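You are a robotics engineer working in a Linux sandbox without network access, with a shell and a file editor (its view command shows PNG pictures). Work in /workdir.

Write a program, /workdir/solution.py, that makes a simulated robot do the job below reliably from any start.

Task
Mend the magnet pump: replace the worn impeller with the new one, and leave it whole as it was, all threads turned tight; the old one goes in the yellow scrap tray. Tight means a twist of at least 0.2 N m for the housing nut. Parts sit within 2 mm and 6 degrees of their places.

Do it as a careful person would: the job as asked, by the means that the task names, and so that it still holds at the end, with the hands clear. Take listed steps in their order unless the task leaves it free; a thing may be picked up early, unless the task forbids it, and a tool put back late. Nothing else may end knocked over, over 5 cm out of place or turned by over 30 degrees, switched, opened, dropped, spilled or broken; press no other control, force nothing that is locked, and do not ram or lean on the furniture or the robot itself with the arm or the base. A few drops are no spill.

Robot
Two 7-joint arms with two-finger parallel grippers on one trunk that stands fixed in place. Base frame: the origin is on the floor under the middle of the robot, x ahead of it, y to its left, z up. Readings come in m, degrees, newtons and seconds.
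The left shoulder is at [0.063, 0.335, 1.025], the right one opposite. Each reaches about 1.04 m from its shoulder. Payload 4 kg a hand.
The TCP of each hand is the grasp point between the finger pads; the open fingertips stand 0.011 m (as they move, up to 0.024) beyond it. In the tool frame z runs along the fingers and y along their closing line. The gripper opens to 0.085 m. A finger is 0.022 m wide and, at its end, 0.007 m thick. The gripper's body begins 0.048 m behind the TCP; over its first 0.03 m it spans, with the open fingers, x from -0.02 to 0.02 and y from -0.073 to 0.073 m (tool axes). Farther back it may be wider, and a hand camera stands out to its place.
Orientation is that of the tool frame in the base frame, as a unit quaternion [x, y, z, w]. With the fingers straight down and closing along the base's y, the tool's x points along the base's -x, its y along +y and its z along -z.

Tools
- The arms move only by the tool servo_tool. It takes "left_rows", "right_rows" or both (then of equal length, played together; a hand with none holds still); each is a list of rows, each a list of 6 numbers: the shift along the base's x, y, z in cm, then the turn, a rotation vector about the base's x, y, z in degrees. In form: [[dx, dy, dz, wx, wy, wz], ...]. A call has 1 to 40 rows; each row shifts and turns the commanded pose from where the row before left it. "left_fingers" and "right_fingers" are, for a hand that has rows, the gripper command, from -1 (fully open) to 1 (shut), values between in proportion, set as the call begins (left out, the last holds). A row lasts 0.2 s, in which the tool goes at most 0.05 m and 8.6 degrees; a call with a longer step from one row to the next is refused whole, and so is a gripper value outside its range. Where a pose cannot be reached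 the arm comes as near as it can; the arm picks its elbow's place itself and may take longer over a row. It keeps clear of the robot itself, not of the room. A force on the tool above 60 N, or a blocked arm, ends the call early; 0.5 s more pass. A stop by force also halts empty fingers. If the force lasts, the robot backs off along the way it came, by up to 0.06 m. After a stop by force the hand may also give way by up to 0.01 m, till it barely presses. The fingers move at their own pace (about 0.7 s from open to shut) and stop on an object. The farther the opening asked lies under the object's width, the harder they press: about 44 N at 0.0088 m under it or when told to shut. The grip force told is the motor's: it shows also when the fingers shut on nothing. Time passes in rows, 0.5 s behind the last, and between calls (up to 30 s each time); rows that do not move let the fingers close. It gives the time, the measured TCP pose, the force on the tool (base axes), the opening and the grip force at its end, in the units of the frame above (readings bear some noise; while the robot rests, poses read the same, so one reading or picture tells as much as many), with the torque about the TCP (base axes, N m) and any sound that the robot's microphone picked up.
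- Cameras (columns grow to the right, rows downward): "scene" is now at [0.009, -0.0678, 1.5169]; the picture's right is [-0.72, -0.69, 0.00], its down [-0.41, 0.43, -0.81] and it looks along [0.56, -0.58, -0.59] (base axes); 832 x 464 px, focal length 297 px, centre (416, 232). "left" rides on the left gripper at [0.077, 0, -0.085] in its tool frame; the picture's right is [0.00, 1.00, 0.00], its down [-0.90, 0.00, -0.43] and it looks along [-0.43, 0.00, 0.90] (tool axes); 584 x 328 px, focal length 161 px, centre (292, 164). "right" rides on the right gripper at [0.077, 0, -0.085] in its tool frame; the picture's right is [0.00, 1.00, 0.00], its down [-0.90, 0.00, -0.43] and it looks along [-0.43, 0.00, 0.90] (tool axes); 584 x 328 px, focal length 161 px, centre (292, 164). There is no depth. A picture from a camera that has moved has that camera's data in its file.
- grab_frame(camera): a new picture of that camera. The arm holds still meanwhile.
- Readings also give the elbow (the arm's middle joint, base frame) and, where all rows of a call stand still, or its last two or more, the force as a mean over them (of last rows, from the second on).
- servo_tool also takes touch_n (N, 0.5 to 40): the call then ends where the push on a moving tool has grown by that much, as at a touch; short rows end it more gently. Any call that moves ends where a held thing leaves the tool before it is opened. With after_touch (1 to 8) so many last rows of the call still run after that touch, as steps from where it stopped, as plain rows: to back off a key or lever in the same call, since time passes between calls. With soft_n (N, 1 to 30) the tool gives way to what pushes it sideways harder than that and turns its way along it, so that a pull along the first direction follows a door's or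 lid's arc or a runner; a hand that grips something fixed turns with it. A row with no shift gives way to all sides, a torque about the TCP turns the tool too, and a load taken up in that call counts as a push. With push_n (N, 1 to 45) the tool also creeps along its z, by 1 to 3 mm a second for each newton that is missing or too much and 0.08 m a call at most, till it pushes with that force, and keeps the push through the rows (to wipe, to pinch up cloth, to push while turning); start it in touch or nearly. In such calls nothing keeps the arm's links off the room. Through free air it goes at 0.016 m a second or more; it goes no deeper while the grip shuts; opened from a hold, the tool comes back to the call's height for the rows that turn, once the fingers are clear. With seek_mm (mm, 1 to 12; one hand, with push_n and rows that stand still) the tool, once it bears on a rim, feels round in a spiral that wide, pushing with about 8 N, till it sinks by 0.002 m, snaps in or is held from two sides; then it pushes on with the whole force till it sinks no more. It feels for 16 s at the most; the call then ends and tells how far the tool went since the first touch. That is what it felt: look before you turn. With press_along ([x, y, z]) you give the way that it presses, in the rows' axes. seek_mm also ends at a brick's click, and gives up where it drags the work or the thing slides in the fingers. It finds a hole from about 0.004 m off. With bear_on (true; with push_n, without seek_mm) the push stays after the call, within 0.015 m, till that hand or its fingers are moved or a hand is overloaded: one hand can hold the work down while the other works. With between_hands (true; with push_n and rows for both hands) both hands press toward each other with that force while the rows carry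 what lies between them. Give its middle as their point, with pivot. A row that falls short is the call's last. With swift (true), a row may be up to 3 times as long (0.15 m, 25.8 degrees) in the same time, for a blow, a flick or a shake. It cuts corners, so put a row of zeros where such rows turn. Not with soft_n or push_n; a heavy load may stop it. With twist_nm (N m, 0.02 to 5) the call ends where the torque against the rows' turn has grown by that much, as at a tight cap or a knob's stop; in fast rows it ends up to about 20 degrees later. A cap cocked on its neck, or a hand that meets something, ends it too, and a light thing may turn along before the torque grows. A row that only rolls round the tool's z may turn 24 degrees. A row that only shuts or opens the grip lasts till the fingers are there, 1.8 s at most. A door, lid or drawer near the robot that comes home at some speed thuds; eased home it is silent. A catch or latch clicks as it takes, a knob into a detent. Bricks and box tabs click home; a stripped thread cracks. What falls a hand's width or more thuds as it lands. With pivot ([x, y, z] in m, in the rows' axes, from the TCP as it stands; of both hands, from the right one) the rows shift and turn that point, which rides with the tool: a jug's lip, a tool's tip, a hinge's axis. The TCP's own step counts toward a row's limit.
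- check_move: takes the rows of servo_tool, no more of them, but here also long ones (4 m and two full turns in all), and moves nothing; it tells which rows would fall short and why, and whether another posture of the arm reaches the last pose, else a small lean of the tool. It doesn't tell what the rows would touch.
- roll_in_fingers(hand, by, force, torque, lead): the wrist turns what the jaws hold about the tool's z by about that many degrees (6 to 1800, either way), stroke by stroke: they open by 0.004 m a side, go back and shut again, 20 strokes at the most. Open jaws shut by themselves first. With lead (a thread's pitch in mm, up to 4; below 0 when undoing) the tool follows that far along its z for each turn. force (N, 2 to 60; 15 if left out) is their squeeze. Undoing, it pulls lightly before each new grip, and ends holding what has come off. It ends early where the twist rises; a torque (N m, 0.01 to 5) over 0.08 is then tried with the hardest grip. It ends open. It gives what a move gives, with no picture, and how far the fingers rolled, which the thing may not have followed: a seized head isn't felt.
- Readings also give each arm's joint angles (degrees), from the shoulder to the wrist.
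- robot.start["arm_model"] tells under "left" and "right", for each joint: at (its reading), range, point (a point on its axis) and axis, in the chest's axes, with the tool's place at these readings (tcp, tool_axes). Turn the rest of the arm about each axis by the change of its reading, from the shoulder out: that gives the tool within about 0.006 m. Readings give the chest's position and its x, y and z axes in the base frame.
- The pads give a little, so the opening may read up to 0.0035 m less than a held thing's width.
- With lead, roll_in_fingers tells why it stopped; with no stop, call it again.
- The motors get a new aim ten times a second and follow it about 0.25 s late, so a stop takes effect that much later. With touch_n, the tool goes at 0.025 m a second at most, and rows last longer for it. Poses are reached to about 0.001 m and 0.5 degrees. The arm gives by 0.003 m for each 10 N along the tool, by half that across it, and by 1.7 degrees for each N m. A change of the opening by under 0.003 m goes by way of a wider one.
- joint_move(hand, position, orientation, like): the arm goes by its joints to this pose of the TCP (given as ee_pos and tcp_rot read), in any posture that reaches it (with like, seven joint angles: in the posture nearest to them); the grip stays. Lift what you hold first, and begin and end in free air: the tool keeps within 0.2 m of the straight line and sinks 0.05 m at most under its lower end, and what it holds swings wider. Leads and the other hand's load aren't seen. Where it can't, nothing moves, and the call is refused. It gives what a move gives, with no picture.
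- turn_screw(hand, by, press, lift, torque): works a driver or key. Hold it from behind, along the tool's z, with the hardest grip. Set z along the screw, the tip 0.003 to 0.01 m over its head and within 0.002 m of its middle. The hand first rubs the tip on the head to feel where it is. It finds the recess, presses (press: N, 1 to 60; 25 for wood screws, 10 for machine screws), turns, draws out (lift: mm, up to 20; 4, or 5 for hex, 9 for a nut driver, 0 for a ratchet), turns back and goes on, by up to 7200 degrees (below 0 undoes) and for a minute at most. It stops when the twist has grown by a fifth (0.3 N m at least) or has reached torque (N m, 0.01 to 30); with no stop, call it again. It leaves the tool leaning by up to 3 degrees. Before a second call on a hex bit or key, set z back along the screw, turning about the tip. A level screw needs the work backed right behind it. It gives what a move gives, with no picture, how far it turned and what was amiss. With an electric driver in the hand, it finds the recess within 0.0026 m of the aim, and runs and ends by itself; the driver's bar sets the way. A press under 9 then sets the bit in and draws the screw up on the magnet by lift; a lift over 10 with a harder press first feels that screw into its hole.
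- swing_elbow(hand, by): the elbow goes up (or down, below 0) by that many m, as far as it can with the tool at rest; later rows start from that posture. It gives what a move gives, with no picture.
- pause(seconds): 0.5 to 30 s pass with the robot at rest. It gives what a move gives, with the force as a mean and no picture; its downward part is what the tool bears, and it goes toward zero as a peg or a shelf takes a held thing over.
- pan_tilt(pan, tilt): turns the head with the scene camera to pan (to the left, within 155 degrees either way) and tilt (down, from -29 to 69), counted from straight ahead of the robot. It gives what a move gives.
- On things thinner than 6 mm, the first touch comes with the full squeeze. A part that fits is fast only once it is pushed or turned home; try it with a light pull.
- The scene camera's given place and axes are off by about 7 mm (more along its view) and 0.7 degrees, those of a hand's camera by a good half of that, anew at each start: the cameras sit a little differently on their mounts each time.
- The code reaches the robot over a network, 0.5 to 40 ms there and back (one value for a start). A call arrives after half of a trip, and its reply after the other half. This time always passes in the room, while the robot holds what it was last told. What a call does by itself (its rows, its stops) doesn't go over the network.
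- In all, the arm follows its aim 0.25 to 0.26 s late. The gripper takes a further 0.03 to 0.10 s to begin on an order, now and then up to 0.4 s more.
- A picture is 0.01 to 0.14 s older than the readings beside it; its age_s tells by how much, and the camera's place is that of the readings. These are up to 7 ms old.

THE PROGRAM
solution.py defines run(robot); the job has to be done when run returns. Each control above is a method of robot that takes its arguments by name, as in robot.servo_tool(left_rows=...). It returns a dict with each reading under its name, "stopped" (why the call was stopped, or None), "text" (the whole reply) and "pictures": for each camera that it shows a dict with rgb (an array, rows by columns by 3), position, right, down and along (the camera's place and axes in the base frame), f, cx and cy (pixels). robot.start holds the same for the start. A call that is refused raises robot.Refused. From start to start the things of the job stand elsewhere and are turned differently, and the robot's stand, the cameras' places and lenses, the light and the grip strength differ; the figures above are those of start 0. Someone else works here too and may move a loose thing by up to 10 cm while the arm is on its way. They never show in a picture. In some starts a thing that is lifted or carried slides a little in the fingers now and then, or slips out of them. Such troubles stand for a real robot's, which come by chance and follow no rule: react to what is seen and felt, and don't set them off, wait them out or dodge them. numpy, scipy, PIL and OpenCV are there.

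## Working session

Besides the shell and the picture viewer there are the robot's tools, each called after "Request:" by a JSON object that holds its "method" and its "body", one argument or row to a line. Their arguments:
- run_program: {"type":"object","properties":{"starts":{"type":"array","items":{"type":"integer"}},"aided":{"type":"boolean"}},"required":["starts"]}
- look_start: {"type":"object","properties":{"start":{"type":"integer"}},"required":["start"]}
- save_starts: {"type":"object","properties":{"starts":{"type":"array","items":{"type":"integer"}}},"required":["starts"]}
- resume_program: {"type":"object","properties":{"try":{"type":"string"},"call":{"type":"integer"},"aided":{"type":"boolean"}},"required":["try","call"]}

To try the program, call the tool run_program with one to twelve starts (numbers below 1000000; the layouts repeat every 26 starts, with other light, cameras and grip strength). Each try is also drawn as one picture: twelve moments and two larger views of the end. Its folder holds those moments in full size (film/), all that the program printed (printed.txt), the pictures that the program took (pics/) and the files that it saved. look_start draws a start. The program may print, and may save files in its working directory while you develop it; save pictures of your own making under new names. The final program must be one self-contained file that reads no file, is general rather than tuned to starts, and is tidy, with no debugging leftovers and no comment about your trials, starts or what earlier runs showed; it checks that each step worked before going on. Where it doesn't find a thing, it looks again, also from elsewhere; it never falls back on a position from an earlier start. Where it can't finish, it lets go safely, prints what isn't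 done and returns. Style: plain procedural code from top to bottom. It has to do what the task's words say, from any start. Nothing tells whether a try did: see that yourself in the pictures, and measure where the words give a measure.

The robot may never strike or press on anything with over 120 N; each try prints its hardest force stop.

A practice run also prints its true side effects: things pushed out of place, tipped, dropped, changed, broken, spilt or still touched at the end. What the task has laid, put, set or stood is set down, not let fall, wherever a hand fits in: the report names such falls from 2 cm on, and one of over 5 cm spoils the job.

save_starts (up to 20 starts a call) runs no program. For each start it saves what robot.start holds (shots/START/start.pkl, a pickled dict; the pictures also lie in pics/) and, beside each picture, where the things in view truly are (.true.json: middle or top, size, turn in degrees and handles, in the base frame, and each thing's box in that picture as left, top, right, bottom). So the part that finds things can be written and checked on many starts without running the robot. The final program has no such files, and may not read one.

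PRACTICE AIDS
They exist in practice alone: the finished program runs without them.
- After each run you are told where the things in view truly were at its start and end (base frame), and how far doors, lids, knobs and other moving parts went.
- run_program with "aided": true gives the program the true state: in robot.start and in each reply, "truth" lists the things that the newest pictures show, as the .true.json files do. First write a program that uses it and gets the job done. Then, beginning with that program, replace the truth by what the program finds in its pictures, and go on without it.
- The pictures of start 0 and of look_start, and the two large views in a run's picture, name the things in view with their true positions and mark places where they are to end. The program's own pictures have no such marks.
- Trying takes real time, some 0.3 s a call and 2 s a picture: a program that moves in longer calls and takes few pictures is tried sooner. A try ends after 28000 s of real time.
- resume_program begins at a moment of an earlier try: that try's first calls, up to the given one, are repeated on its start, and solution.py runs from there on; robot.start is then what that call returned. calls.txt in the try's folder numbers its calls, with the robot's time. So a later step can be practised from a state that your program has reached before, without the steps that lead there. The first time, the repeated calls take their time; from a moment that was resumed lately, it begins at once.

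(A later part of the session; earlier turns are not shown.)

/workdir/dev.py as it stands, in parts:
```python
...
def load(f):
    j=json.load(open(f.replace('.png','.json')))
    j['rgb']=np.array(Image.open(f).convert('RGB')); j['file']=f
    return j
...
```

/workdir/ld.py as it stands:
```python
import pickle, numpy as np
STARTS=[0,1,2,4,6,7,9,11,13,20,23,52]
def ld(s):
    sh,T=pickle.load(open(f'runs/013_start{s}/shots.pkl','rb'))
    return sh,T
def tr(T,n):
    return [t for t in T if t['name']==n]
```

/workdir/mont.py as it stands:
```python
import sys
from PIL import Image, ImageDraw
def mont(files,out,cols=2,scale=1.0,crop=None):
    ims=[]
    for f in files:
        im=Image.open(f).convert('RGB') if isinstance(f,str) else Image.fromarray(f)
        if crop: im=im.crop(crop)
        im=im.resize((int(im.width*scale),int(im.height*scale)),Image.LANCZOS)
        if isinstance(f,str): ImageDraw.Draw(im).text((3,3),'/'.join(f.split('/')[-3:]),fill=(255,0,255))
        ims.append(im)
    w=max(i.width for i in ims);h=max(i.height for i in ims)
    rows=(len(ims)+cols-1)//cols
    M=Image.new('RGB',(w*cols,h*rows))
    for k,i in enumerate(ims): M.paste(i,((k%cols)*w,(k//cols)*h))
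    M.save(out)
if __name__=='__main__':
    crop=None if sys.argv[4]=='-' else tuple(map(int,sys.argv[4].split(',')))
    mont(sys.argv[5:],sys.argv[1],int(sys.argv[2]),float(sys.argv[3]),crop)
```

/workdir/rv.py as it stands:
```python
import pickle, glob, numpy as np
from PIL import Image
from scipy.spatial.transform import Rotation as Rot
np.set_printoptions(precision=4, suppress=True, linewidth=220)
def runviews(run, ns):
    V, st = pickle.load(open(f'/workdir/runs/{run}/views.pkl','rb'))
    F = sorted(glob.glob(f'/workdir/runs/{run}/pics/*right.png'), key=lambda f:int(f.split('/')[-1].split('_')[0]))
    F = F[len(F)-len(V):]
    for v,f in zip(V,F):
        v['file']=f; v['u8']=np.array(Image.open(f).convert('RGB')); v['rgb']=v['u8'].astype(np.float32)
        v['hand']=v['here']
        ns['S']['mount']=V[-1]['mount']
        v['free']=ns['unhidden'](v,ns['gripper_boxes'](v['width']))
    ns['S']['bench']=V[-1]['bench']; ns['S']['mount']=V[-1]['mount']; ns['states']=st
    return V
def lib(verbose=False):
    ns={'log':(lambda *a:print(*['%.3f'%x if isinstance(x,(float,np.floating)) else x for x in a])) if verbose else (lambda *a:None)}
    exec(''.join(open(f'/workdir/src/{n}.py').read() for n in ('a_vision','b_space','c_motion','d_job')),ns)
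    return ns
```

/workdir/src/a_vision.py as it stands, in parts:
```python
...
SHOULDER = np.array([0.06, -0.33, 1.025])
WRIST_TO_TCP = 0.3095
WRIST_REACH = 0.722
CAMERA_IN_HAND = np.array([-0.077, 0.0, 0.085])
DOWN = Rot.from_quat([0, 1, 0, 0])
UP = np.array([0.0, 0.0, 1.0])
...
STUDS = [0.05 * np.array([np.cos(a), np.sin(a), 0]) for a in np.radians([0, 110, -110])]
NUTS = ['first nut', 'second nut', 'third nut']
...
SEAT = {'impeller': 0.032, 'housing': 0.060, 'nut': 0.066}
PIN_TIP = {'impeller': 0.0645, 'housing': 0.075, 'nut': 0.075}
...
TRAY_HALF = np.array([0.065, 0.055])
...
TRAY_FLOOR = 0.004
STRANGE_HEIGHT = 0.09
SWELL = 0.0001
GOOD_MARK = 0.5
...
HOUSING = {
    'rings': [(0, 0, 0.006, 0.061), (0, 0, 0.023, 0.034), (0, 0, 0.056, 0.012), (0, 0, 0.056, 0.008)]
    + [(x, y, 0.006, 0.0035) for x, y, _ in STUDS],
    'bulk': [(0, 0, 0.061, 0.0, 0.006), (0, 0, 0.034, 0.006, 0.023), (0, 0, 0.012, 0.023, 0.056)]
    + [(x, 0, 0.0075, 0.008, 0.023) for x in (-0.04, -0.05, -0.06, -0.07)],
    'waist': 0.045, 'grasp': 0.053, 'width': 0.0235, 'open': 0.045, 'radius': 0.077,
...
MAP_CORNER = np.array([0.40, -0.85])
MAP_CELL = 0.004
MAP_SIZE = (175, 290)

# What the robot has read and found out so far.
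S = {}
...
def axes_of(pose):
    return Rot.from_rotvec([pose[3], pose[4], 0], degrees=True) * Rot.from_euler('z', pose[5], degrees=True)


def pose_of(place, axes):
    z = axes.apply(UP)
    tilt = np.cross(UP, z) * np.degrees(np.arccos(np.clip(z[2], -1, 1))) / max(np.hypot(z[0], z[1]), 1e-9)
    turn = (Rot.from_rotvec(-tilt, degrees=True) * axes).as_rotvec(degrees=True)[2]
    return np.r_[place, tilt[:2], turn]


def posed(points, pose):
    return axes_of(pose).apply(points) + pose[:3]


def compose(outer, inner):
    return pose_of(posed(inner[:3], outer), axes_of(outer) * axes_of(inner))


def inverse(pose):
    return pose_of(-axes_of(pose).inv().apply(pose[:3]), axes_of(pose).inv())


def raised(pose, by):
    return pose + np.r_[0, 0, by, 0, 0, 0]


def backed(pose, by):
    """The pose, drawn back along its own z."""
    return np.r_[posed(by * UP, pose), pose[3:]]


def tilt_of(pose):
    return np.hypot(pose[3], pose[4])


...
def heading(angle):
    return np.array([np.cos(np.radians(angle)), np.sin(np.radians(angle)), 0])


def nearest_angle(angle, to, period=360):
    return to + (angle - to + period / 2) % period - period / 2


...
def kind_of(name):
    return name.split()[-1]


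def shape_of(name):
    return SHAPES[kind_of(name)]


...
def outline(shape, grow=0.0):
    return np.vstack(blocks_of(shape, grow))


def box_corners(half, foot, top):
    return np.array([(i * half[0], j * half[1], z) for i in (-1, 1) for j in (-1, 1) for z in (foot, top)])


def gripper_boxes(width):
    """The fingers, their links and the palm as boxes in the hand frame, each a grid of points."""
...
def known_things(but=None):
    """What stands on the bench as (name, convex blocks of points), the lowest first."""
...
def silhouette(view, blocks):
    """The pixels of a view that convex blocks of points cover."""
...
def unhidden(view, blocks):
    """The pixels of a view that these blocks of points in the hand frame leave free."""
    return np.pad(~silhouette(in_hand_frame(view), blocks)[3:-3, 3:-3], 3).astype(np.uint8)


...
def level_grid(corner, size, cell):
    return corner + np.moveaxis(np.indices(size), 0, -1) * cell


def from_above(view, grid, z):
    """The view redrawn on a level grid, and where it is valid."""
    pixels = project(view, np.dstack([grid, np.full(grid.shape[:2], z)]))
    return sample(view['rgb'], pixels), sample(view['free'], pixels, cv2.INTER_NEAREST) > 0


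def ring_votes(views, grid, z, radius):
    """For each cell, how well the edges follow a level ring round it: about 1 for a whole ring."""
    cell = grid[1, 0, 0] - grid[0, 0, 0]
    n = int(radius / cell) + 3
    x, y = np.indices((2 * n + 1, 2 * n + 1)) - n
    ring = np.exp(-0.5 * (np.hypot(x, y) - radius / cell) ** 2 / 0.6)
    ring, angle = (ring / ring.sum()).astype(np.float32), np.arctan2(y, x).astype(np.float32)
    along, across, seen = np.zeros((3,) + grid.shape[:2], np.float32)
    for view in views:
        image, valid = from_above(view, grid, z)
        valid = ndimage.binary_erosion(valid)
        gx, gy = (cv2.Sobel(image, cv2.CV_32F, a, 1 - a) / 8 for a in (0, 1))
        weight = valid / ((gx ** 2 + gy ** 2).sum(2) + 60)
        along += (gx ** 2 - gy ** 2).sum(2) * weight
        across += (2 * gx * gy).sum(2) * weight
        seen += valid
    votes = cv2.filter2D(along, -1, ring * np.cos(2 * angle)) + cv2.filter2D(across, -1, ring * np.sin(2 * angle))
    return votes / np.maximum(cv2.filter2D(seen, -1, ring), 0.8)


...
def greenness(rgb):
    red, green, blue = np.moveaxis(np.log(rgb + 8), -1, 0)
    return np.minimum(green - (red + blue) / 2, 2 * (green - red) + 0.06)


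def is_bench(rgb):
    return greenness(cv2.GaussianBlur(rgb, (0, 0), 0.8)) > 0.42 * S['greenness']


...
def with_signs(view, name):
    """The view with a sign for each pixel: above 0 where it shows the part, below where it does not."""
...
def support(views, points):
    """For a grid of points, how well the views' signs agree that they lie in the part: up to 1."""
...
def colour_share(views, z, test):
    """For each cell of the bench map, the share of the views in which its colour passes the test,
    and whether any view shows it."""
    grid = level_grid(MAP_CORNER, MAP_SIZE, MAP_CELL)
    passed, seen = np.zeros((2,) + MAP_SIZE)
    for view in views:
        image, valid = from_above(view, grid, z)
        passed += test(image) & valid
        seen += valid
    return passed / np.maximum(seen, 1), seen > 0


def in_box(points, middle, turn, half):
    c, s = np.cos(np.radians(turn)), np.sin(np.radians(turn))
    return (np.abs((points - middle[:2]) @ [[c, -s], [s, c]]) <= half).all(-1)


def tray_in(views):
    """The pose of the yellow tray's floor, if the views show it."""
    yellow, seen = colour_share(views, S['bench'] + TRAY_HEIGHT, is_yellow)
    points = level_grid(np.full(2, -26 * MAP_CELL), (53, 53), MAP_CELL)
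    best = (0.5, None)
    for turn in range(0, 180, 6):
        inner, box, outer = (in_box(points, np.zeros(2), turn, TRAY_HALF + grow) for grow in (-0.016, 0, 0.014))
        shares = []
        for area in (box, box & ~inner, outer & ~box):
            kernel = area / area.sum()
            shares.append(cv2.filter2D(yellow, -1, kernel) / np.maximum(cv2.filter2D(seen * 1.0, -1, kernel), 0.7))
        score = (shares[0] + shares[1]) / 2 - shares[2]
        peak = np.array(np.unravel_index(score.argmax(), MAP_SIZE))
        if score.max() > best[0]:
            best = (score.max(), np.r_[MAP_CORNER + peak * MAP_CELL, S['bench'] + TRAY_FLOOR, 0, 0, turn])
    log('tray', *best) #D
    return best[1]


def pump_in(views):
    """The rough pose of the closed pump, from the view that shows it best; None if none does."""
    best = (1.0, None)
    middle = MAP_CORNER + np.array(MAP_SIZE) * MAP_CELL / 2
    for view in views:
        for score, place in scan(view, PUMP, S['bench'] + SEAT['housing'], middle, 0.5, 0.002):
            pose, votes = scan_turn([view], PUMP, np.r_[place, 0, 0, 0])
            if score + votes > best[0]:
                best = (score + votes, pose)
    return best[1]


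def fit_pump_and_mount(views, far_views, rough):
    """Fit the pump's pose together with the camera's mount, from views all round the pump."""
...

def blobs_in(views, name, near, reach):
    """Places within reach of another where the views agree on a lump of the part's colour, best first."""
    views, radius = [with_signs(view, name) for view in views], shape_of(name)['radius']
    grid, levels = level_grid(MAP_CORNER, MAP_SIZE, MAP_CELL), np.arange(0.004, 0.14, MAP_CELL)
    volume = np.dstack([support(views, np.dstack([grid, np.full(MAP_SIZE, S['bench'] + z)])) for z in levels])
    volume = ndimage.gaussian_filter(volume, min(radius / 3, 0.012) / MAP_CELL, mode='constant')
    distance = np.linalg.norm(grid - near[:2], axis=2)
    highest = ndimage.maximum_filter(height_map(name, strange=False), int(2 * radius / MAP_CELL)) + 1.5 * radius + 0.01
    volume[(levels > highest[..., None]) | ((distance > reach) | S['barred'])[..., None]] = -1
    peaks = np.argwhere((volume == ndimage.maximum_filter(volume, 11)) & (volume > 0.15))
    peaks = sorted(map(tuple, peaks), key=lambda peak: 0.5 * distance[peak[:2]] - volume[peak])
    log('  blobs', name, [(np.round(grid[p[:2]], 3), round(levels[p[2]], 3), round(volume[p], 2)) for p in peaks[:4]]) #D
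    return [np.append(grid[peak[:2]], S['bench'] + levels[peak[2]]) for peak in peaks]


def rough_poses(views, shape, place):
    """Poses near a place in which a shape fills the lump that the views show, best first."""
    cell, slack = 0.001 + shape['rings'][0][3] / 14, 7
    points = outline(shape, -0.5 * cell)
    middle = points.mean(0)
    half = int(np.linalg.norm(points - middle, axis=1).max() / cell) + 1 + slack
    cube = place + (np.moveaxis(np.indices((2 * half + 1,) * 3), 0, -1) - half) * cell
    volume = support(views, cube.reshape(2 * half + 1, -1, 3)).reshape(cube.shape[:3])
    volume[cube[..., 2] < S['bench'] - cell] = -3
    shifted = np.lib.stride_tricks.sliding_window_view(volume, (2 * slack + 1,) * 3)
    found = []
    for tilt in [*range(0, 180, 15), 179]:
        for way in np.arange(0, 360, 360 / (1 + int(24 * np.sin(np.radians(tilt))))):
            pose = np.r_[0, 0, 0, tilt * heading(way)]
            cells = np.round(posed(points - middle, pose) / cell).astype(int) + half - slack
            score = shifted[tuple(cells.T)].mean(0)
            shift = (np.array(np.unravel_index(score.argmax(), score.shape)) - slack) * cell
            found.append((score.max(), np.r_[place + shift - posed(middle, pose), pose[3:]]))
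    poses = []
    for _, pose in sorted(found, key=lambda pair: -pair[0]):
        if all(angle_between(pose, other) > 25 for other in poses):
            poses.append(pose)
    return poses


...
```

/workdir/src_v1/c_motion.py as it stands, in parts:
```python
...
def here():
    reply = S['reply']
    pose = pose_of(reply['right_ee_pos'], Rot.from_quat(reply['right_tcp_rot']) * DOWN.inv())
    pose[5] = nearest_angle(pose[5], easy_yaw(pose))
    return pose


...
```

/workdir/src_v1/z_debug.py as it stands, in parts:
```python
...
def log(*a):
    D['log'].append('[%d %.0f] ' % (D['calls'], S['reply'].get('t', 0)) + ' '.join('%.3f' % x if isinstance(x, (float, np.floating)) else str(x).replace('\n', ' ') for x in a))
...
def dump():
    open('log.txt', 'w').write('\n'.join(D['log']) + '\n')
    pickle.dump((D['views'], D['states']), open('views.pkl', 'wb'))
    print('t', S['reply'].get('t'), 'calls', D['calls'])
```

```bash
cd /workdir && cat > src/b_space.py <<'E'

# ---------------------------------------------------------------- room on the bench

def seat_of(name):
    """Where a part sits in the finished pump."""
    offset = STUDS[NUTS.index(name)] if name in NUTS else 0
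    return compose(S['pump'], np.r_[offset + (SEAT[kind_of(name)] - SEAT['housing']) * UP, 0, 0, 0])


def map_bench(views):
    """Mark where the bench ends, and how high things may stand that are no part of the job."""
    near_pump = distances(S['pump']) < 0.3
    pictures = [from_above(view, MAP, S['bench']) for view in views]
    S['greenness'] = np.percentile(np.concatenate([greenness(rgb[valid & near_pump]) for rgb, valid in pictures]), 60)
    covered = ndimage.binary_closing(colour_share(views, S['bench'], is_bench)[0] < 0.45, iterations=2, border_value=1)
    covered = ndimage.binary_opening(covered, iterations=2, border_value=1)
    covered &= (distances(S['pump']) > 0.105) & ~in_box(MAP, S['tray'], TRAY_HALF + 0.012)
    for name, pose in S['parts'].items():
        covered &= distances(pose) > shape_of(name)['radius'] + 0.025
    edge = ndimage.median_filter(covered.argmin(axis=0), 61)
    S['off bench'] = np.arange(MAP_SIZE[0])[:, None] < edge
    strange = ndimage.binary_opening(covered & ~S['off bench'], iterations=2)
    S['strange'] = strange * np.clip(1.5 * MAP_CELL * ndimage.distance_transform_edt(strange), 0.09, 0.27)
    S['barred'] = S['off bench'] | (distances(SHOULDER) > 0.92)
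    if 'new impeller' in S['parts']:
        S['barred'] |= ndimage.binary_erosion(strange, iterations=2)


def note_changes(view):
    """Mark the cells where a view shows something that the map does not explain."""
    blocks = [block for _, blocks in known_things() for block in blocks]
    explained = ndimage.binary_dilation(silhouette(view, blocks) | (view['free'] == 0), iterations=5)
    image, valid = from_above(dict(view, free=(~explained).astype(np.uint8)), MAP, S['bench'])
    valid &= distances(view['eye']) < 1.5 * (view['eye'][2] - S['bench'])
    valid &= ~ndimage.binary_dilation(S['off bench'] | (S['strange'] > 0), iterations=6)
    S['doubtful'][valid] = HOUSING_HEIGHT * ndimage.binary_opening(valid & ~is_bench(image), iterations=2)[valid]


def height_map(without=None, strange=True):
    """How high over the bench things reach in each cell of the map."""
    studs = [posed(box_corners((0.003, 0.003), 0, PIN_TIP['nut'] - SEAT['nut']), seat_of(nut)) for nut in NUTS]
    heights = np.zeros(MAP_SIZE)
    for name, blocks in known_things(but=without) + [('studs', studs)]:
        for block in blocks:
            corners = np.round((block[:, 1::-1] - MAP_CORNER[::-1]) / MAP_CELL).astype(np.int32)
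            top = cv2.fillConvexPoly(np.zeros(MAP_SIZE), cv2.convexHull(corners), block[:, 2].max() - S['bench'])
            if name == 'tray':
                top[in_box(MAP, S['tray'], TRAY_HALF - 0.008)] = TRAY_FLOOR
            heights = np.maximum(heights, top)
    return np.max([heights, S['strange'], S['doubtful']], axis=0) if strange else heights


def hand_points(width):
    """Points on the gripper, its camera and the wrist, in the hand frame."""
    camera_box = [(x, y, z) for x in (-0.1, -0.075, -0.05) for y in (-0.025, 0, 0.025) for z in (0.062, 0.11)]
    wrist = [0.046 * heading(angle) + z * UP for angle in range(0, 360, 45) for z in (0.09, 0.13, 0.17, 0.22, 0.28)]
    return np.vstack(gripper_boxes(width) + [camera_box, wrist])


def held_points():
    return posed(outline(shape_of(S['held'])), S['grip']) if S['held'] else np.zeros((0, 3))


def clearance(points, heights):
    """The least distance from these points to anything that stands on the bench, up to 0.02."""
    cells = np.argwhere(heights > TRAY_FLOOR)
    xy, tops = MAP_CORNER + cells * MAP_CELL, S['bench'] + heights[tuple(cells.T)]
    near = ((xy > points[:, :2].min(0) - 0.02) & (xy < points[:, :2].max(0) + 0.02)).all(1)
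    near &= tops > points[:, 2].min() - 0.02
    points = points[points[:, 2] < tops[near].max(initial=0) + 0.02]
    level = ((points[:, None, :2] - xy[near]) ** 2).sum(2)
    return np.sqrt((level + np.maximum(points[:, 2:] - tops[near], 0) ** 2).min(initial=0.02 ** 2))


def easy_yaw(place):
    """The hand's turn with the wrist in the middle of its range: the camera looks at the shoulder."""
    return 180 + np.degrees(np.arctan2(place[1] - SHOULDER[1], place[0] - SHOULDER[0]))


def swing_of(hand):
    return nearest_angle(hand[5] - easy_yaw(hand), 0)


def leaning(place, lean, yaw):
    """A hand pose that leans about the fingers' closing line; above 0, the camera is on top."""
    return np.r_[place[:3], lean * heading(yaw + 90)[:2], yaw]


def in_reach(pose):
    return WRIST_REACH[0] <= np.linalg.norm(posed(WRIST_TO_TCP * UP, pose) - SHOULDER) <= WRIST_REACH[1]


def lean_into_reach(pose):
    """The pose, with the fingers leant away from the shoulder as far as the arm's length needs."""
    pose = np.array(pose, float)
    for _ in range(120):
        if np.linalg.norm(posed(WRIST_TO_TCP * UP, pose) - SHOULDER) <= WRIST_REACH[1]:
            break
        pose[3:5] += 0.5 * heading(easy_yaw(pose) + 90)[:2]
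    return pose


def awkwardness(hand):
    """What a hand pose's turn and tilt are worth in lost room; endless where the arm cannot take it."""
    swing, tilt = abs(swing_of(hand)), tilt_of(hand)
    if swing > 150 or tilt > MOST_LEAN + 5 or not (in_reach(hand) and in_reach(raised(hand, 0.015))):
        return np.inf
    return 0.00003 * swing + 0.0003 * max(swing - 120, 0) + 0.00002 * tilt + 0.000002 * swing * tilt


def best_grasp(name, pose):
    """The hand pose that takes a part round its waist, with room for the hand and the part least aslant in it."""
    shape, heights = shape_of(name), height_map(name)
    floor = S['bench'] + TRAY_FLOOR * in_box(pose[:2], S['tray'], TRAY_HALF)
    points = np.vstack([hand_points(shape['open']), *gripper_boxes(shape['width'])[:2]])
    level = np.degrees(np.arctan2(pose[4], pose[3])) + 90 - pose[5] if tilt_of(pose) else easy_yaw(pose) - pose[5]
    yaws, leans = level + np.arange(0, 360, 15), [*range(-100, -40, 5), *range(-40, 40, 2), *range(40, 220, 5)]
    if shape is HOUSING:
        yaws, leans = [end + off for end in (0, 180) for off in range(-60, 61, 15)], range(-30, 45, 3)
    options = []
    for yaw in yaws:
        for lean in leans:
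            depth = 0.3 * shape['radius'] * abs(np.sin(np.radians(lean))) * (shape is not HOUSING)
            hand = backed(leaning(shape['waist'] * UP, lean, yaw), shape['grasp'] - shape['waist'] - depth)
            hand = compose(pose, hand)
            cost = awkwardness(hand) + 0.0006 * min(abs(lean), 10) + 0.0001 * abs(lean)
            cost += 0.0004 * max(lean - MOST_LEAN + 4, LEAST_LEAN + 4 - lean, 0)
            cost += 0.0002 * abs(nearest_angle(yaw, 0, 180)) * (shape is HOUSING)
            options.append((cost, hand))
    best = (-np.inf, None)
    for cost, hand in sorted(options, key=lambda pair: pair[0]):
        if 0.02 - cost <= best[0]:
            break
        world = posed(points, hand)
        if (world[:, 2] - floor > np.where(points[:, 2] < 0.02, 0.0012, 0.01)).all():
            room = min(clearance(world, heights), clearance(posed(points, backed(hand, 0.03)), heights))
            best = max(best, (room - cost - 0.1 * (room < 0.001), hand), key=lambda pair: pair[0])
    if best[1] is None:
        raise RuntimeError(f'the {name} lies where the hand cannot take it')
    return best[1]


def hand_for(pose, yaw=None):
    """The hand pose that puts the held part at a pose; a round part is turned to suit the yaw."""
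    pose = np.array(pose, float)
    if yaw is not None:
        pose[5] = yaw + inverse(S['grip'])[5] * -1
    return compose(pose, inverse(S['grip']))


def lean_in_grip():
    """How far the hand would lean about its closing line with the held part upright."""
    x, _, z = axes_of(S['grip']).apply(UP)
    return nearest_angle(np.degrees(np.arctan2(-x, z)), 80)


def hands_to_lay(place):
    """Hand poses that stand the held part on a place. Where the hand cannot lean that far, they lay
    it on its side, turned so that it can be taken again in a better way."""
    lean, easy = lean_in_grip(), easy_yaw(place)
    if LEAST_LEAN <= lean <= MOST_LEAN:
        return [hand_for(np.r_[place[:3], 0, 0, 0], easy + swing) for swing in range(-120, 121, 15)]
    lean = np.clip(lean - np.sign(lean) * LYING_TILT, 0, MOST_LEAN - 4)
    hands = [leaning(place, lean, easy + swing) for swing in ((-90, 90) if lean < 20 else (-30, 0, 30))]
    return [hand + np.r_[place[:3] - [*posed(held_points(), hand).mean(0)[:2], posed(held_points(), hand)[:, 2].min()],
                         0, 0, 0] for hand in hands]


def best_hand(hands):
    """Of these hand poses, the one with most room round the opened hand, and a score for it."""
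    heights, points = height_map(), hand_points(shape_of(S['held'])['open'])
    scores = [clearance(posed(points, hand), heights) - awkwardness(hand) for hand in hands]
    return hands[np.argmax(scores)], max(scores)


def free_spot():
    """A place on the bench for the held part, with room for the hand, in easy reach and close by."""
    radius, heights = shape_of(S['held'])['radius'], height_map()
    tray = in_box(MAP, S['tray'], TRAY_HALF)
    from_low = ndimage.distance_transform_edt((heights == 0) & ~tray) * MAP_CELL - max(radius + 0.025, 0.06)
    from_tall = ndimage.distance_transform_edt(heights < 0.058) * MAP_CELL - max(radius + 0.04, 0.085)
    from_edge = ndimage.distance_transform_edt(~S['off bench']) * MAP_CELL - max(radius + 0.03, 0.09)
    room = np.min([from_low, from_tall, from_edge, 0.705 - distances(SHOULDER), distances(SHOULDER) - 0.45], axis=0)
    score = 20 * np.minimum(room, 0) - distances(here())
    for share in (0.25, 0.5, 0.75):
        score -= 0.1 * in_box(here()[:2] + share * (MAP - here()[:2]), S['tray'], TRAY_HALF + 0.01)
    best = (-np.inf, None)
    for _ in range(30):
        cell = np.unravel_index(score.argmax(), MAP_SIZE)
        spot = np.append(MAP[cell], S['bench'])
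        if score[cell] <= best[0]:
            break
        best = max(best, (score[cell] + 40 * min(best_hand(hands_to_lay(spot))[1] - 0.012, 0), spot),
                   key=lambda pair: pair[0])
        score[distances(spot) < 0.03] = -np.inf
    if best[1] is None:
        raise RuntimeError(f'there is no room to put the {S["held"]} down')
    return best[1]
E
python3 - <<'E'
s=open('/workdir/src/a_vision.py').read()
s=s.replace("WRIST_REACH = 0.722","WRIST_REACH = (0.3, 0.722)\nLEAST_LEAN, MOST_LEAN = -25, 66")
s=s.replace("STRANGE_HEIGHT = 0.09\n","HOUSING_HEIGHT = 0.056\nLYING_TILT = 75\n")
s=s.replace("MAP_SIZE = (175, 290)\n","MAP_SIZE = (175, 290)\nMAP = MAP_CORNER + np.moveaxis(np.indices(MAP_SIZE), 0, -1) * MAP_CELL\n")
s=s.replace('''def in_box(points, middle, turn, half):
    c, s = np.cos(np.radians(turn)), np.sin(np.radians(turn))
    return (np.abs((points - middle[:2]) @ [[c, -s], [s, c]]) <= half).all(-1)
''','''def in_box(points, pose, half):
    c, s, _ = heading(pose[5])
    return (np.abs((points - pose[:2]) @ [[c, -s], [s, c]]) <= half).all(-1)


def distances(place):
    return np.linalg.norm(MAP - place[:2], axis=2)
''')
s=s.replace("in_box(points, np.zeros(2), turn, TRAY_HALF + grow)","in_box(points, np.r_[0, 0, 0, 0, 0, turn], TRAY_HALF + grow)")
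s=s.replace('''    grid = level_grid(MAP_CORNER, MAP_SIZE, MAP_CELL)
    passed, seen''','''    passed, seen''').replace("image, valid = from_above(view, grid, z)\n        passed","image, valid = from_above(view, MAP, z)\n        passed")
s=s.replace("    middle = MAP_CORNER + np.array(MAP_SIZE) * MAP_CELL / 2\n","").replace("SEAT['housing'], middle, 0.5","SEAT['housing'], MAP.mean((0, 1)), 0.5")
a=s.index('def blobs_in'); b=s.index('def rough_poses')
s=s[:a]+'''def blobs_in(views, name, near, reach):
    """Places within reach of another where the views agree on a lump of the part's colour, best first."""
    views, radius = [with_signs(view, name) for view in views], shape_of(name)['radius']
    levels, blur = np.arange(0.004, 0.14, MAP_CELL), min(radius / 3, 0.012) / MAP_CELL
    volume = np.dstack([support(views, np.dstack([MAP, np.full(MAP_SIZE, S['bench'] + z)])) for z in levels])
    lump = ndimage.gaussian_filter(volume, blur, mode='constant')
    highest = ndimage.maximum_filter(height_map(name, strange=False), int(2 * radius / MAP_CELL)) + 1.5 * radius + 0.01
    lump[(levels > highest[..., None]) | ((distances(near) > reach) | S['barred'])[..., None]] = -1
    around = ndimage.uniform_filter(volume, (int(5 * radius / MAP_CELL),) * 2 + (1,))
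    score = lump - np.maximum(around, -0.3) - 0.3 * distances(near)[..., None]
    peaks = np.argwhere((lump == ndimage.maximum_filter(lump, 11)) & (lump > 0.1))
    peaks = sorted(map(tuple, peaks), key=lambda peak: -score[peak])
    log('  blobs', name, [(*np.round(MAP[p[:2]], 3).tolist(), round(float(levels[p[2]]), 3), round(float(lump[p]), 2), round(float(score[p]), 2)) for p in peaks[:4]]) #D
    return [np.append(MAP[peak[:2]], S['bench'] + levels[peak[2]]) for peak in peaks]


'''+s[b:]
open('/workdir/src/a_vision.py','w').write(s)
E
cat > t3.py <<'E'
from rv import *
from ld import *
import sys,time
from mont import mont
L=lib(True); globals().update(L); DOWN=L['DOWN']
def mk(v,bias):
    w={'rgb':v['rgb'].astype(np.float32),'u8':v['rgb'],'eye':v['position']-bias,'axes':np.array([v['right'],v['down'],v['along']]).T,'f':v['f'],'centre':np.array([v['cx'],v['cy']])-.5,'hand':pose_of(v['tcp'],Rot.from_quat(v['rot'])*DOWN.inv()),'width':v['width']}
    w['free']=unhidden(w,gripper_boxes(w['width'])); return w
def get(key):
    S.clear(); S.update(mount=np.zeros(6),bench=.725,held=None,lost=None,parts={},doubtful=np.zeros(MAP_SIZE))
    if isinstance(key,int):
        sh,T=ld(key)
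        bias=np.mean([v['position']-v['tcp']-(Rot.from_quat(v['rot'])*DOWN.inv()).apply(CAMERA_IN_HAND) for v in sh[1:]],0)
        V=[mk(v,bias) for v in sh[1:]]
    else:
        V=runviews(key,L); T=[t for v in V[:12] for t in v['truth']]; S['mount']=np.zeros(6); S['bench']=.725
    return V,T
def prep(key):
    V,T=get(key)
    import os
    f=f'/tmp/prep_{key}.pkl'
    if os.path.exists(f): S.update(pickle.load(open(f,'rb')))
    else:
        S['pump'],q=fit_pump_and_mount(V[6:12],V[:6],pump_in(V[3:6])); print('pump',S['pump'],q)
        S['bench']=S['pump'][2]-.06; S['tray']=tray_in(V[:6])
        pickle.dump({k:S[k] for k in ('pump','bench','tray','mount')},open(f,'wb'))
    S['parts']={n:seat_of(n) for n in ['worn impeller','housing']+NUTS}
    map_bench(V[:6])
    return V,T
KEYS=STARTS+[f'016_start{s}' for s in (3,5,8,10,12,14,15,16,17,18,19,21)]
if __name__=='__main__':
    ims=[]
    for key in KEYS:
        V,T=prep(key); t=time.time()
        I=np.array(tr(T,'new impeller')[0]['centre']); print(key,'true',I,'leaflet',tr(T,'leaflet')[0].get('centre'),tr(T,'leaflet')[0].get('yaw'))
        B=blobs_in(V[:6],'new impeller',S['pump'],1)
        ims.append((np.dstack([height_map()*3.5,S['off bench']*.5,S['barred']*.4]).clip(0,1)[::-1,::-1]*255).astype(np.uint8))
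    mont(ims,'pics/a.png',4,1.1)
E
python3 t3.py 2>&1 | cut -c1-220
```

```text
pump [ 0.7104 -0.21    0.785   0.      0.      0.0473] 0.8511885379355258
tray 0.622 [ 0.592 -0.386  0.729  0.     0.    30.   ]
Traceback (most recent call last):
  File "/workdir/t3.py", line 34, in <module>
    V,T=prep(key); t=time.time()
        ~~~~^^^^^
  File "/workdir/t3.py", line 27, in prep
    S['parts']={n:seat_of(n) for n in ['worn impeller','housing']+NUTS}
                  ~~~~~~~^^^
  File "<string>", line 890, in seat_of
NameError: name 'stud_pose' is not defined. Did you mean: 'held_pose'?
```

```bash
cd /workdir && grep -n -A42 'probe first nut' runs/015_start3/log.txt | cut -c1-200 | head -24; grep -B8 'snug first nut' runs/015_start3/log.txt | cut -c1-220; grep -B7 'off first nut' runs/015_start3/log.txt | cut -c1-220
```

```text
342:[343 658] probe first nut [0. 0.] [ -0.5519   0.3603  -2.7031   0.2938   0.2148 105.2365]
343-[344 663]     . 10 [   0.     0.    -1.     0.1    0.8 -192. ]  @ [ 760.3 -161.   839.1    0.2   -0.1   97.3] F [-4.1, -3.3, 0.5] M 0.020 w 0.025 
344-[345 664]     . 4 [0.  0.  1.5 0.  0.  0. ]  @ [ 760.3 -160.9  839.1    0.2   -0.1   97.3] F [-4.6, -3.3, -0.78] M -0.030 w 0.025 
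345-[346 665]     . 4 [0.  0.  1.5 0.  0.  0. ]  @ [ 760.3 -161.   839.1    0.2   -0.1   97.3] F [-2.63, -1.71, -3.47] M 0.000 w 0.025 
346-[347 666]     . 1 [ 0.  0. -3.  0.  0.  0.]  @ [ 760.2 -161.   839.1    0.2   -0.1   97.3] F [-2.0, -1.9, -0.4] M -0.040 w 0.025 
347-[348 671]     . 12 [  0.1   0.8  -0.   -0.2  -0.8 192.4] {'fingers': 0.22} @ [ 761.2 -158.8  838.6   -0.1   -0.1  290. ] F [-0.2, 0.4, 0.0] M -0.020 w 0.033 
348-[349 671]     . 1 [-0.6 -0.8  0.3  0.   0.1 -0.2]  @ [ 759.9 -159.4  839.3    0.    -0.2  290. ] F [-0.5, 0.5, 0.2] M 0.020 w 0.033 
349-[350 676]     . 10 [   0.     0.     0.     0.5    0.1 -192. ] {'wist_nm': 0.12, 'fingers': 0.53} @ [ 760.  -160.5  838.6   -0.1   -0.5   97.5] F [-0.5, -2.4, 0.1] M -0.010 w 0.025 
350-[351 681]     . 12 [  0.3   0.4  -0.1  -1.7   0.4 192.1] {'fingers': 0.22} @ [ 760.3 -159.1  838.3   -0.2   -0.5  290. ] F [-0.1, 0.0, 0.5] M -0.010 w 0.033 
351-[352 686]     . 10 [   0.     0.     0.     1.8   -0.8 -192. ] {'wist_nm': 0.12, 'fingers': 0.53} @ [ 760.  -160.1  839.4   -0.5   -0.2   97.5] F [-0.5, -2.8, 0.3] M 0.030 w 0.024 
352-[353 691]     . 12 [  0.3   0.1  -1.   -0.6   1.6 192.1] {'fingers': 0.22} @ [ 760.8 -159.5  837.7   -0.4    0.   289.8] F [0.4, -0.4, -0.1] M 0.020 w 0.033 
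353-[354 695]     . 10 [   0.     0.     0.    -0.    -1.4 -192. ] {'wist_nm': 0.12, 'fingers': 0.53} @ [ 760.1 -160.5  837.5   -0.2    0.1   97.5] F [-2.7, -1.9, -0.4] M 0.040 w 0.025 
354-[355 700]     . 12 [  0.2   0.4  -0.    0.2   0.8 192.1] {'fingers': 0.22} @ [ 760.4 -158.6  837.7   -0.2    0.1  290. ] F [-0.4, 0.8, 0.0] M 0.000 w 0.033 
355-[356 701]     . 1 [-0.  -0.9 -0.2  0.1 -0.1 -0.2]  @ [ 760.8 -159.1  838.1   -0.3    0.1  290. ] F [0.2, -0.6, 0.8] M 0.010 w 0.033 
356-[357 702]     . 1 [-0.3 -0.6 -0.5  0.2 -0.1 -0.2]  @ [ 760.8 -160.   837.9    0.1   -0.1  289.6] F [0.0, 0.3, 0.5] M -0.010 w 0.033 
357-[358 706]     . 10 [   0.     0.     0.     0.2    0.3 -192. ] {'wist_nm': 0.12, 'fingers': 0.53} @ [ 760.2 -159.6  836.4    0.1    0.2   97.5] F [-4.6, -0.3, -0.2] M 0.060 w 0.024 
358-[359 712]     . 12 [  0.1  -0.2   0.4   0.8  -0.2 192.1] {'fingers': 0.22} @ [ 760.5 -160.2  837.7   -0.3    0.5  289.8] F [-0.1, -0.4, -0.2] M 0.000 w 0.033 
359-[360 717]     . 10 [   0.     0.     0.    -1.7   -1.1 -192. ] {'wist_nm': 0.12, 'fingers': 0.53} @ [ 760.4 -160.5  837.3   -0.5    0.6   97.3] F [-2.2, 1.1, 0.0] M 0.030 w 0.024 
360-[361 722]     . 12 [ -0.    0.4  -0.6   2.1   1.8 192.3] {'fingers': 0.22} @ [ 760.9 -160.   836.5   -0.7    0.6  290. ] F [-0.7, 0.7, 0.4] M 0.000 w 0.033 
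361-[362 723]     . 1 [-0.4  0.1 -0.1  0.5 -0.4 -0.3]  @ [ 760.3 -159.6  836.6   -0.1    0.5  290. ] F [-0.3, -1.0, -0.5] M 0.040 w 0.033 
362-[363 727]     . 10 [   0.     0.     0.    -1.6   -0.3 -192. ] {'wist_nm': 0.12, 'fingers': 0.53} @ [ 760.3 -159.4  836.3    0.1    0.7   97.7] F [-1.1, 1.1, -0.1] M -0.070 w 0.025 
363-[364 733]     . 11 [  0.   -0.3  -0.3   2.2  -0.4 191.9] {'fingers': 0.22} @ [ 760.7 -161.1  837.1    0.2    0.5  290.1] F [0.1, -0.1, 0.6] M 0.000 w 0.033 
364-[365 734]     . 1 [-0.2  0.8 -0.9 -0.2 -0.4 -0.3]  @ [ 759.6 -159.8  835.     0.     0.3  289.5] F [-0.2, 0.0, -0.3] M 0.010 w 0.033 
365-[366 734]     . 1 [ 0.5 -0.1  0.6 -0.  -0.2  0.1]  @ [ 761.  -160.4  836.4    0.     0.3  289.5] F [0.3, 0.7, -0.5] M -0.020 w 0.033 
[374 765]     . 12 [  0.3   0.1  -0.   -1.1   0.5 192.3] {'fingers': 0.22} @ [ 760.8 -160.5  835.2   -0.4   -0.4  290.2] F [-0.1, -0.6, 0.6] M 0.010 w 0.033 
[375 766]     . 1 [-0.3  0.4 -0.7  0.3  0.3 -0.4]  @ [ 760.  -159.   833.7   -0.2    0.1  289.6] F [0.1, -0.4, 0.1] M 0.010 w 0.033 
[376 766]     . 1 [ 0.3 -0.6  0.4  0.1 -0.1  0. ]  @ [ 760.9 -160.2  835.6    0.3   -0.   289.6] F [-0.1, -0.2, 0.1] M 0.020 w 0.033 
[377 767]     . 1 [-0.4  0.2 -0.9 -0.2  0.   0. ]  @ [ 761.  -159.6  834.    -0.3    0.1  289.6] F [0.7, 0.2, -0.2] M 0.000 w 0.033 
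[378 772]     . 10 [   0.     0.     0.    -0.4   -1.2 -192. ] {'wist_nm': 0.12, 'fingers': 0.53} @ [ 760.2 -160.   832.1   -0.5    0.5   97.5] F [-4.5, -0.2, 0.4] M 0.020 w 0.024 
[379 777]     . 12 [  0.1   0.1   1.1   1.5   1.7 192.1] {'fingers': 0.22} @ [ 760.4 -159.7  834.9   -0.6    0.6  290. ] F [-0.4, -0.2, -0.5] M 0.050 w 0.033 
[380 778]     . 1 [-0.  -0.1 -0.8  0.4 -0.4 -0.3]  @ [ 760.2 -159.2  834.2    0.     0.4  289.4] F [-0.6, 0.6, 0.1] M -0.040 w 0.033 
[381 781]     . 10 [   0.     0.     0.    -1.4    0.  -192. ] {'wist_nm': 0.12, 'fingers': 0.53} @ [ 760.3 -159.6  834.1   -0.2    0.7  211. ] F [-0.9, -0.2, -0.4] M -0.050 w 0.024 STOP stopped in row 6 (right hand): th
[381 781] snug first nut 11
[94 208]     . 12 [  -0.1    0.6   -0.4   -1.3    0.9 -192.3] {'fingers': 0.22} @ [ 760.1 -159.   840.2    0.2    0.1   97.4] F [0.0, 0.2, 0.1] M 0.000 w 0.033 
[95 209]     . 1 [ 0.2 -0.6 -0.5 -0.2 -0.1  0.2]  @ [ 759.9 -160.3  839.6    0.3    0.2   97.7] F [-0.2, -0.2, 0.4] M 0.010 w 0.033 
[96 214]     . 14 [  0.    0.    2.    0.6  -1.  192. ] {'fingers': 1.0} @ [ 760.5 -160.1  841.4    0.3    0.1  289.7] F [-0.64, -1.75, 0.75] M 0.030 w 0.025 
[97 216]     . 4 [0.  0.  1.5 0.  0.  0. ]  @ [ 760.2 -159.9  842.5    0.3    0.1  289.6] F [-0.64, -2.44, -0.83] M -0.020 w 0.025 
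[98 217]     . 4 [0.  0.  1.5 0.  0.  0. ]  @ [ 761.  -159.7  844.7    0.4   -0.   289.7] F [0.08, -0.01, -0.41] M -0.010 w 0.025 
[99 218]     . 4 [0.  0.  1.5 0.  0.  0. ]  @ [ 760.7 -159.7  846.3    0.4   -0.   289.7] F [0.19, 0.08, -0.41] M -0.010 w 0.025 
[100 219]     . 1 [ 0.   0.   8.   0.6 -2.4 -0. ]  @ [ 761.1 -159.8  855.3    1.1   -2.4  289.6] F [0.9, 0.4, 0.0] M -0.010 w 0.025 
[100 219] off first nut 12
```

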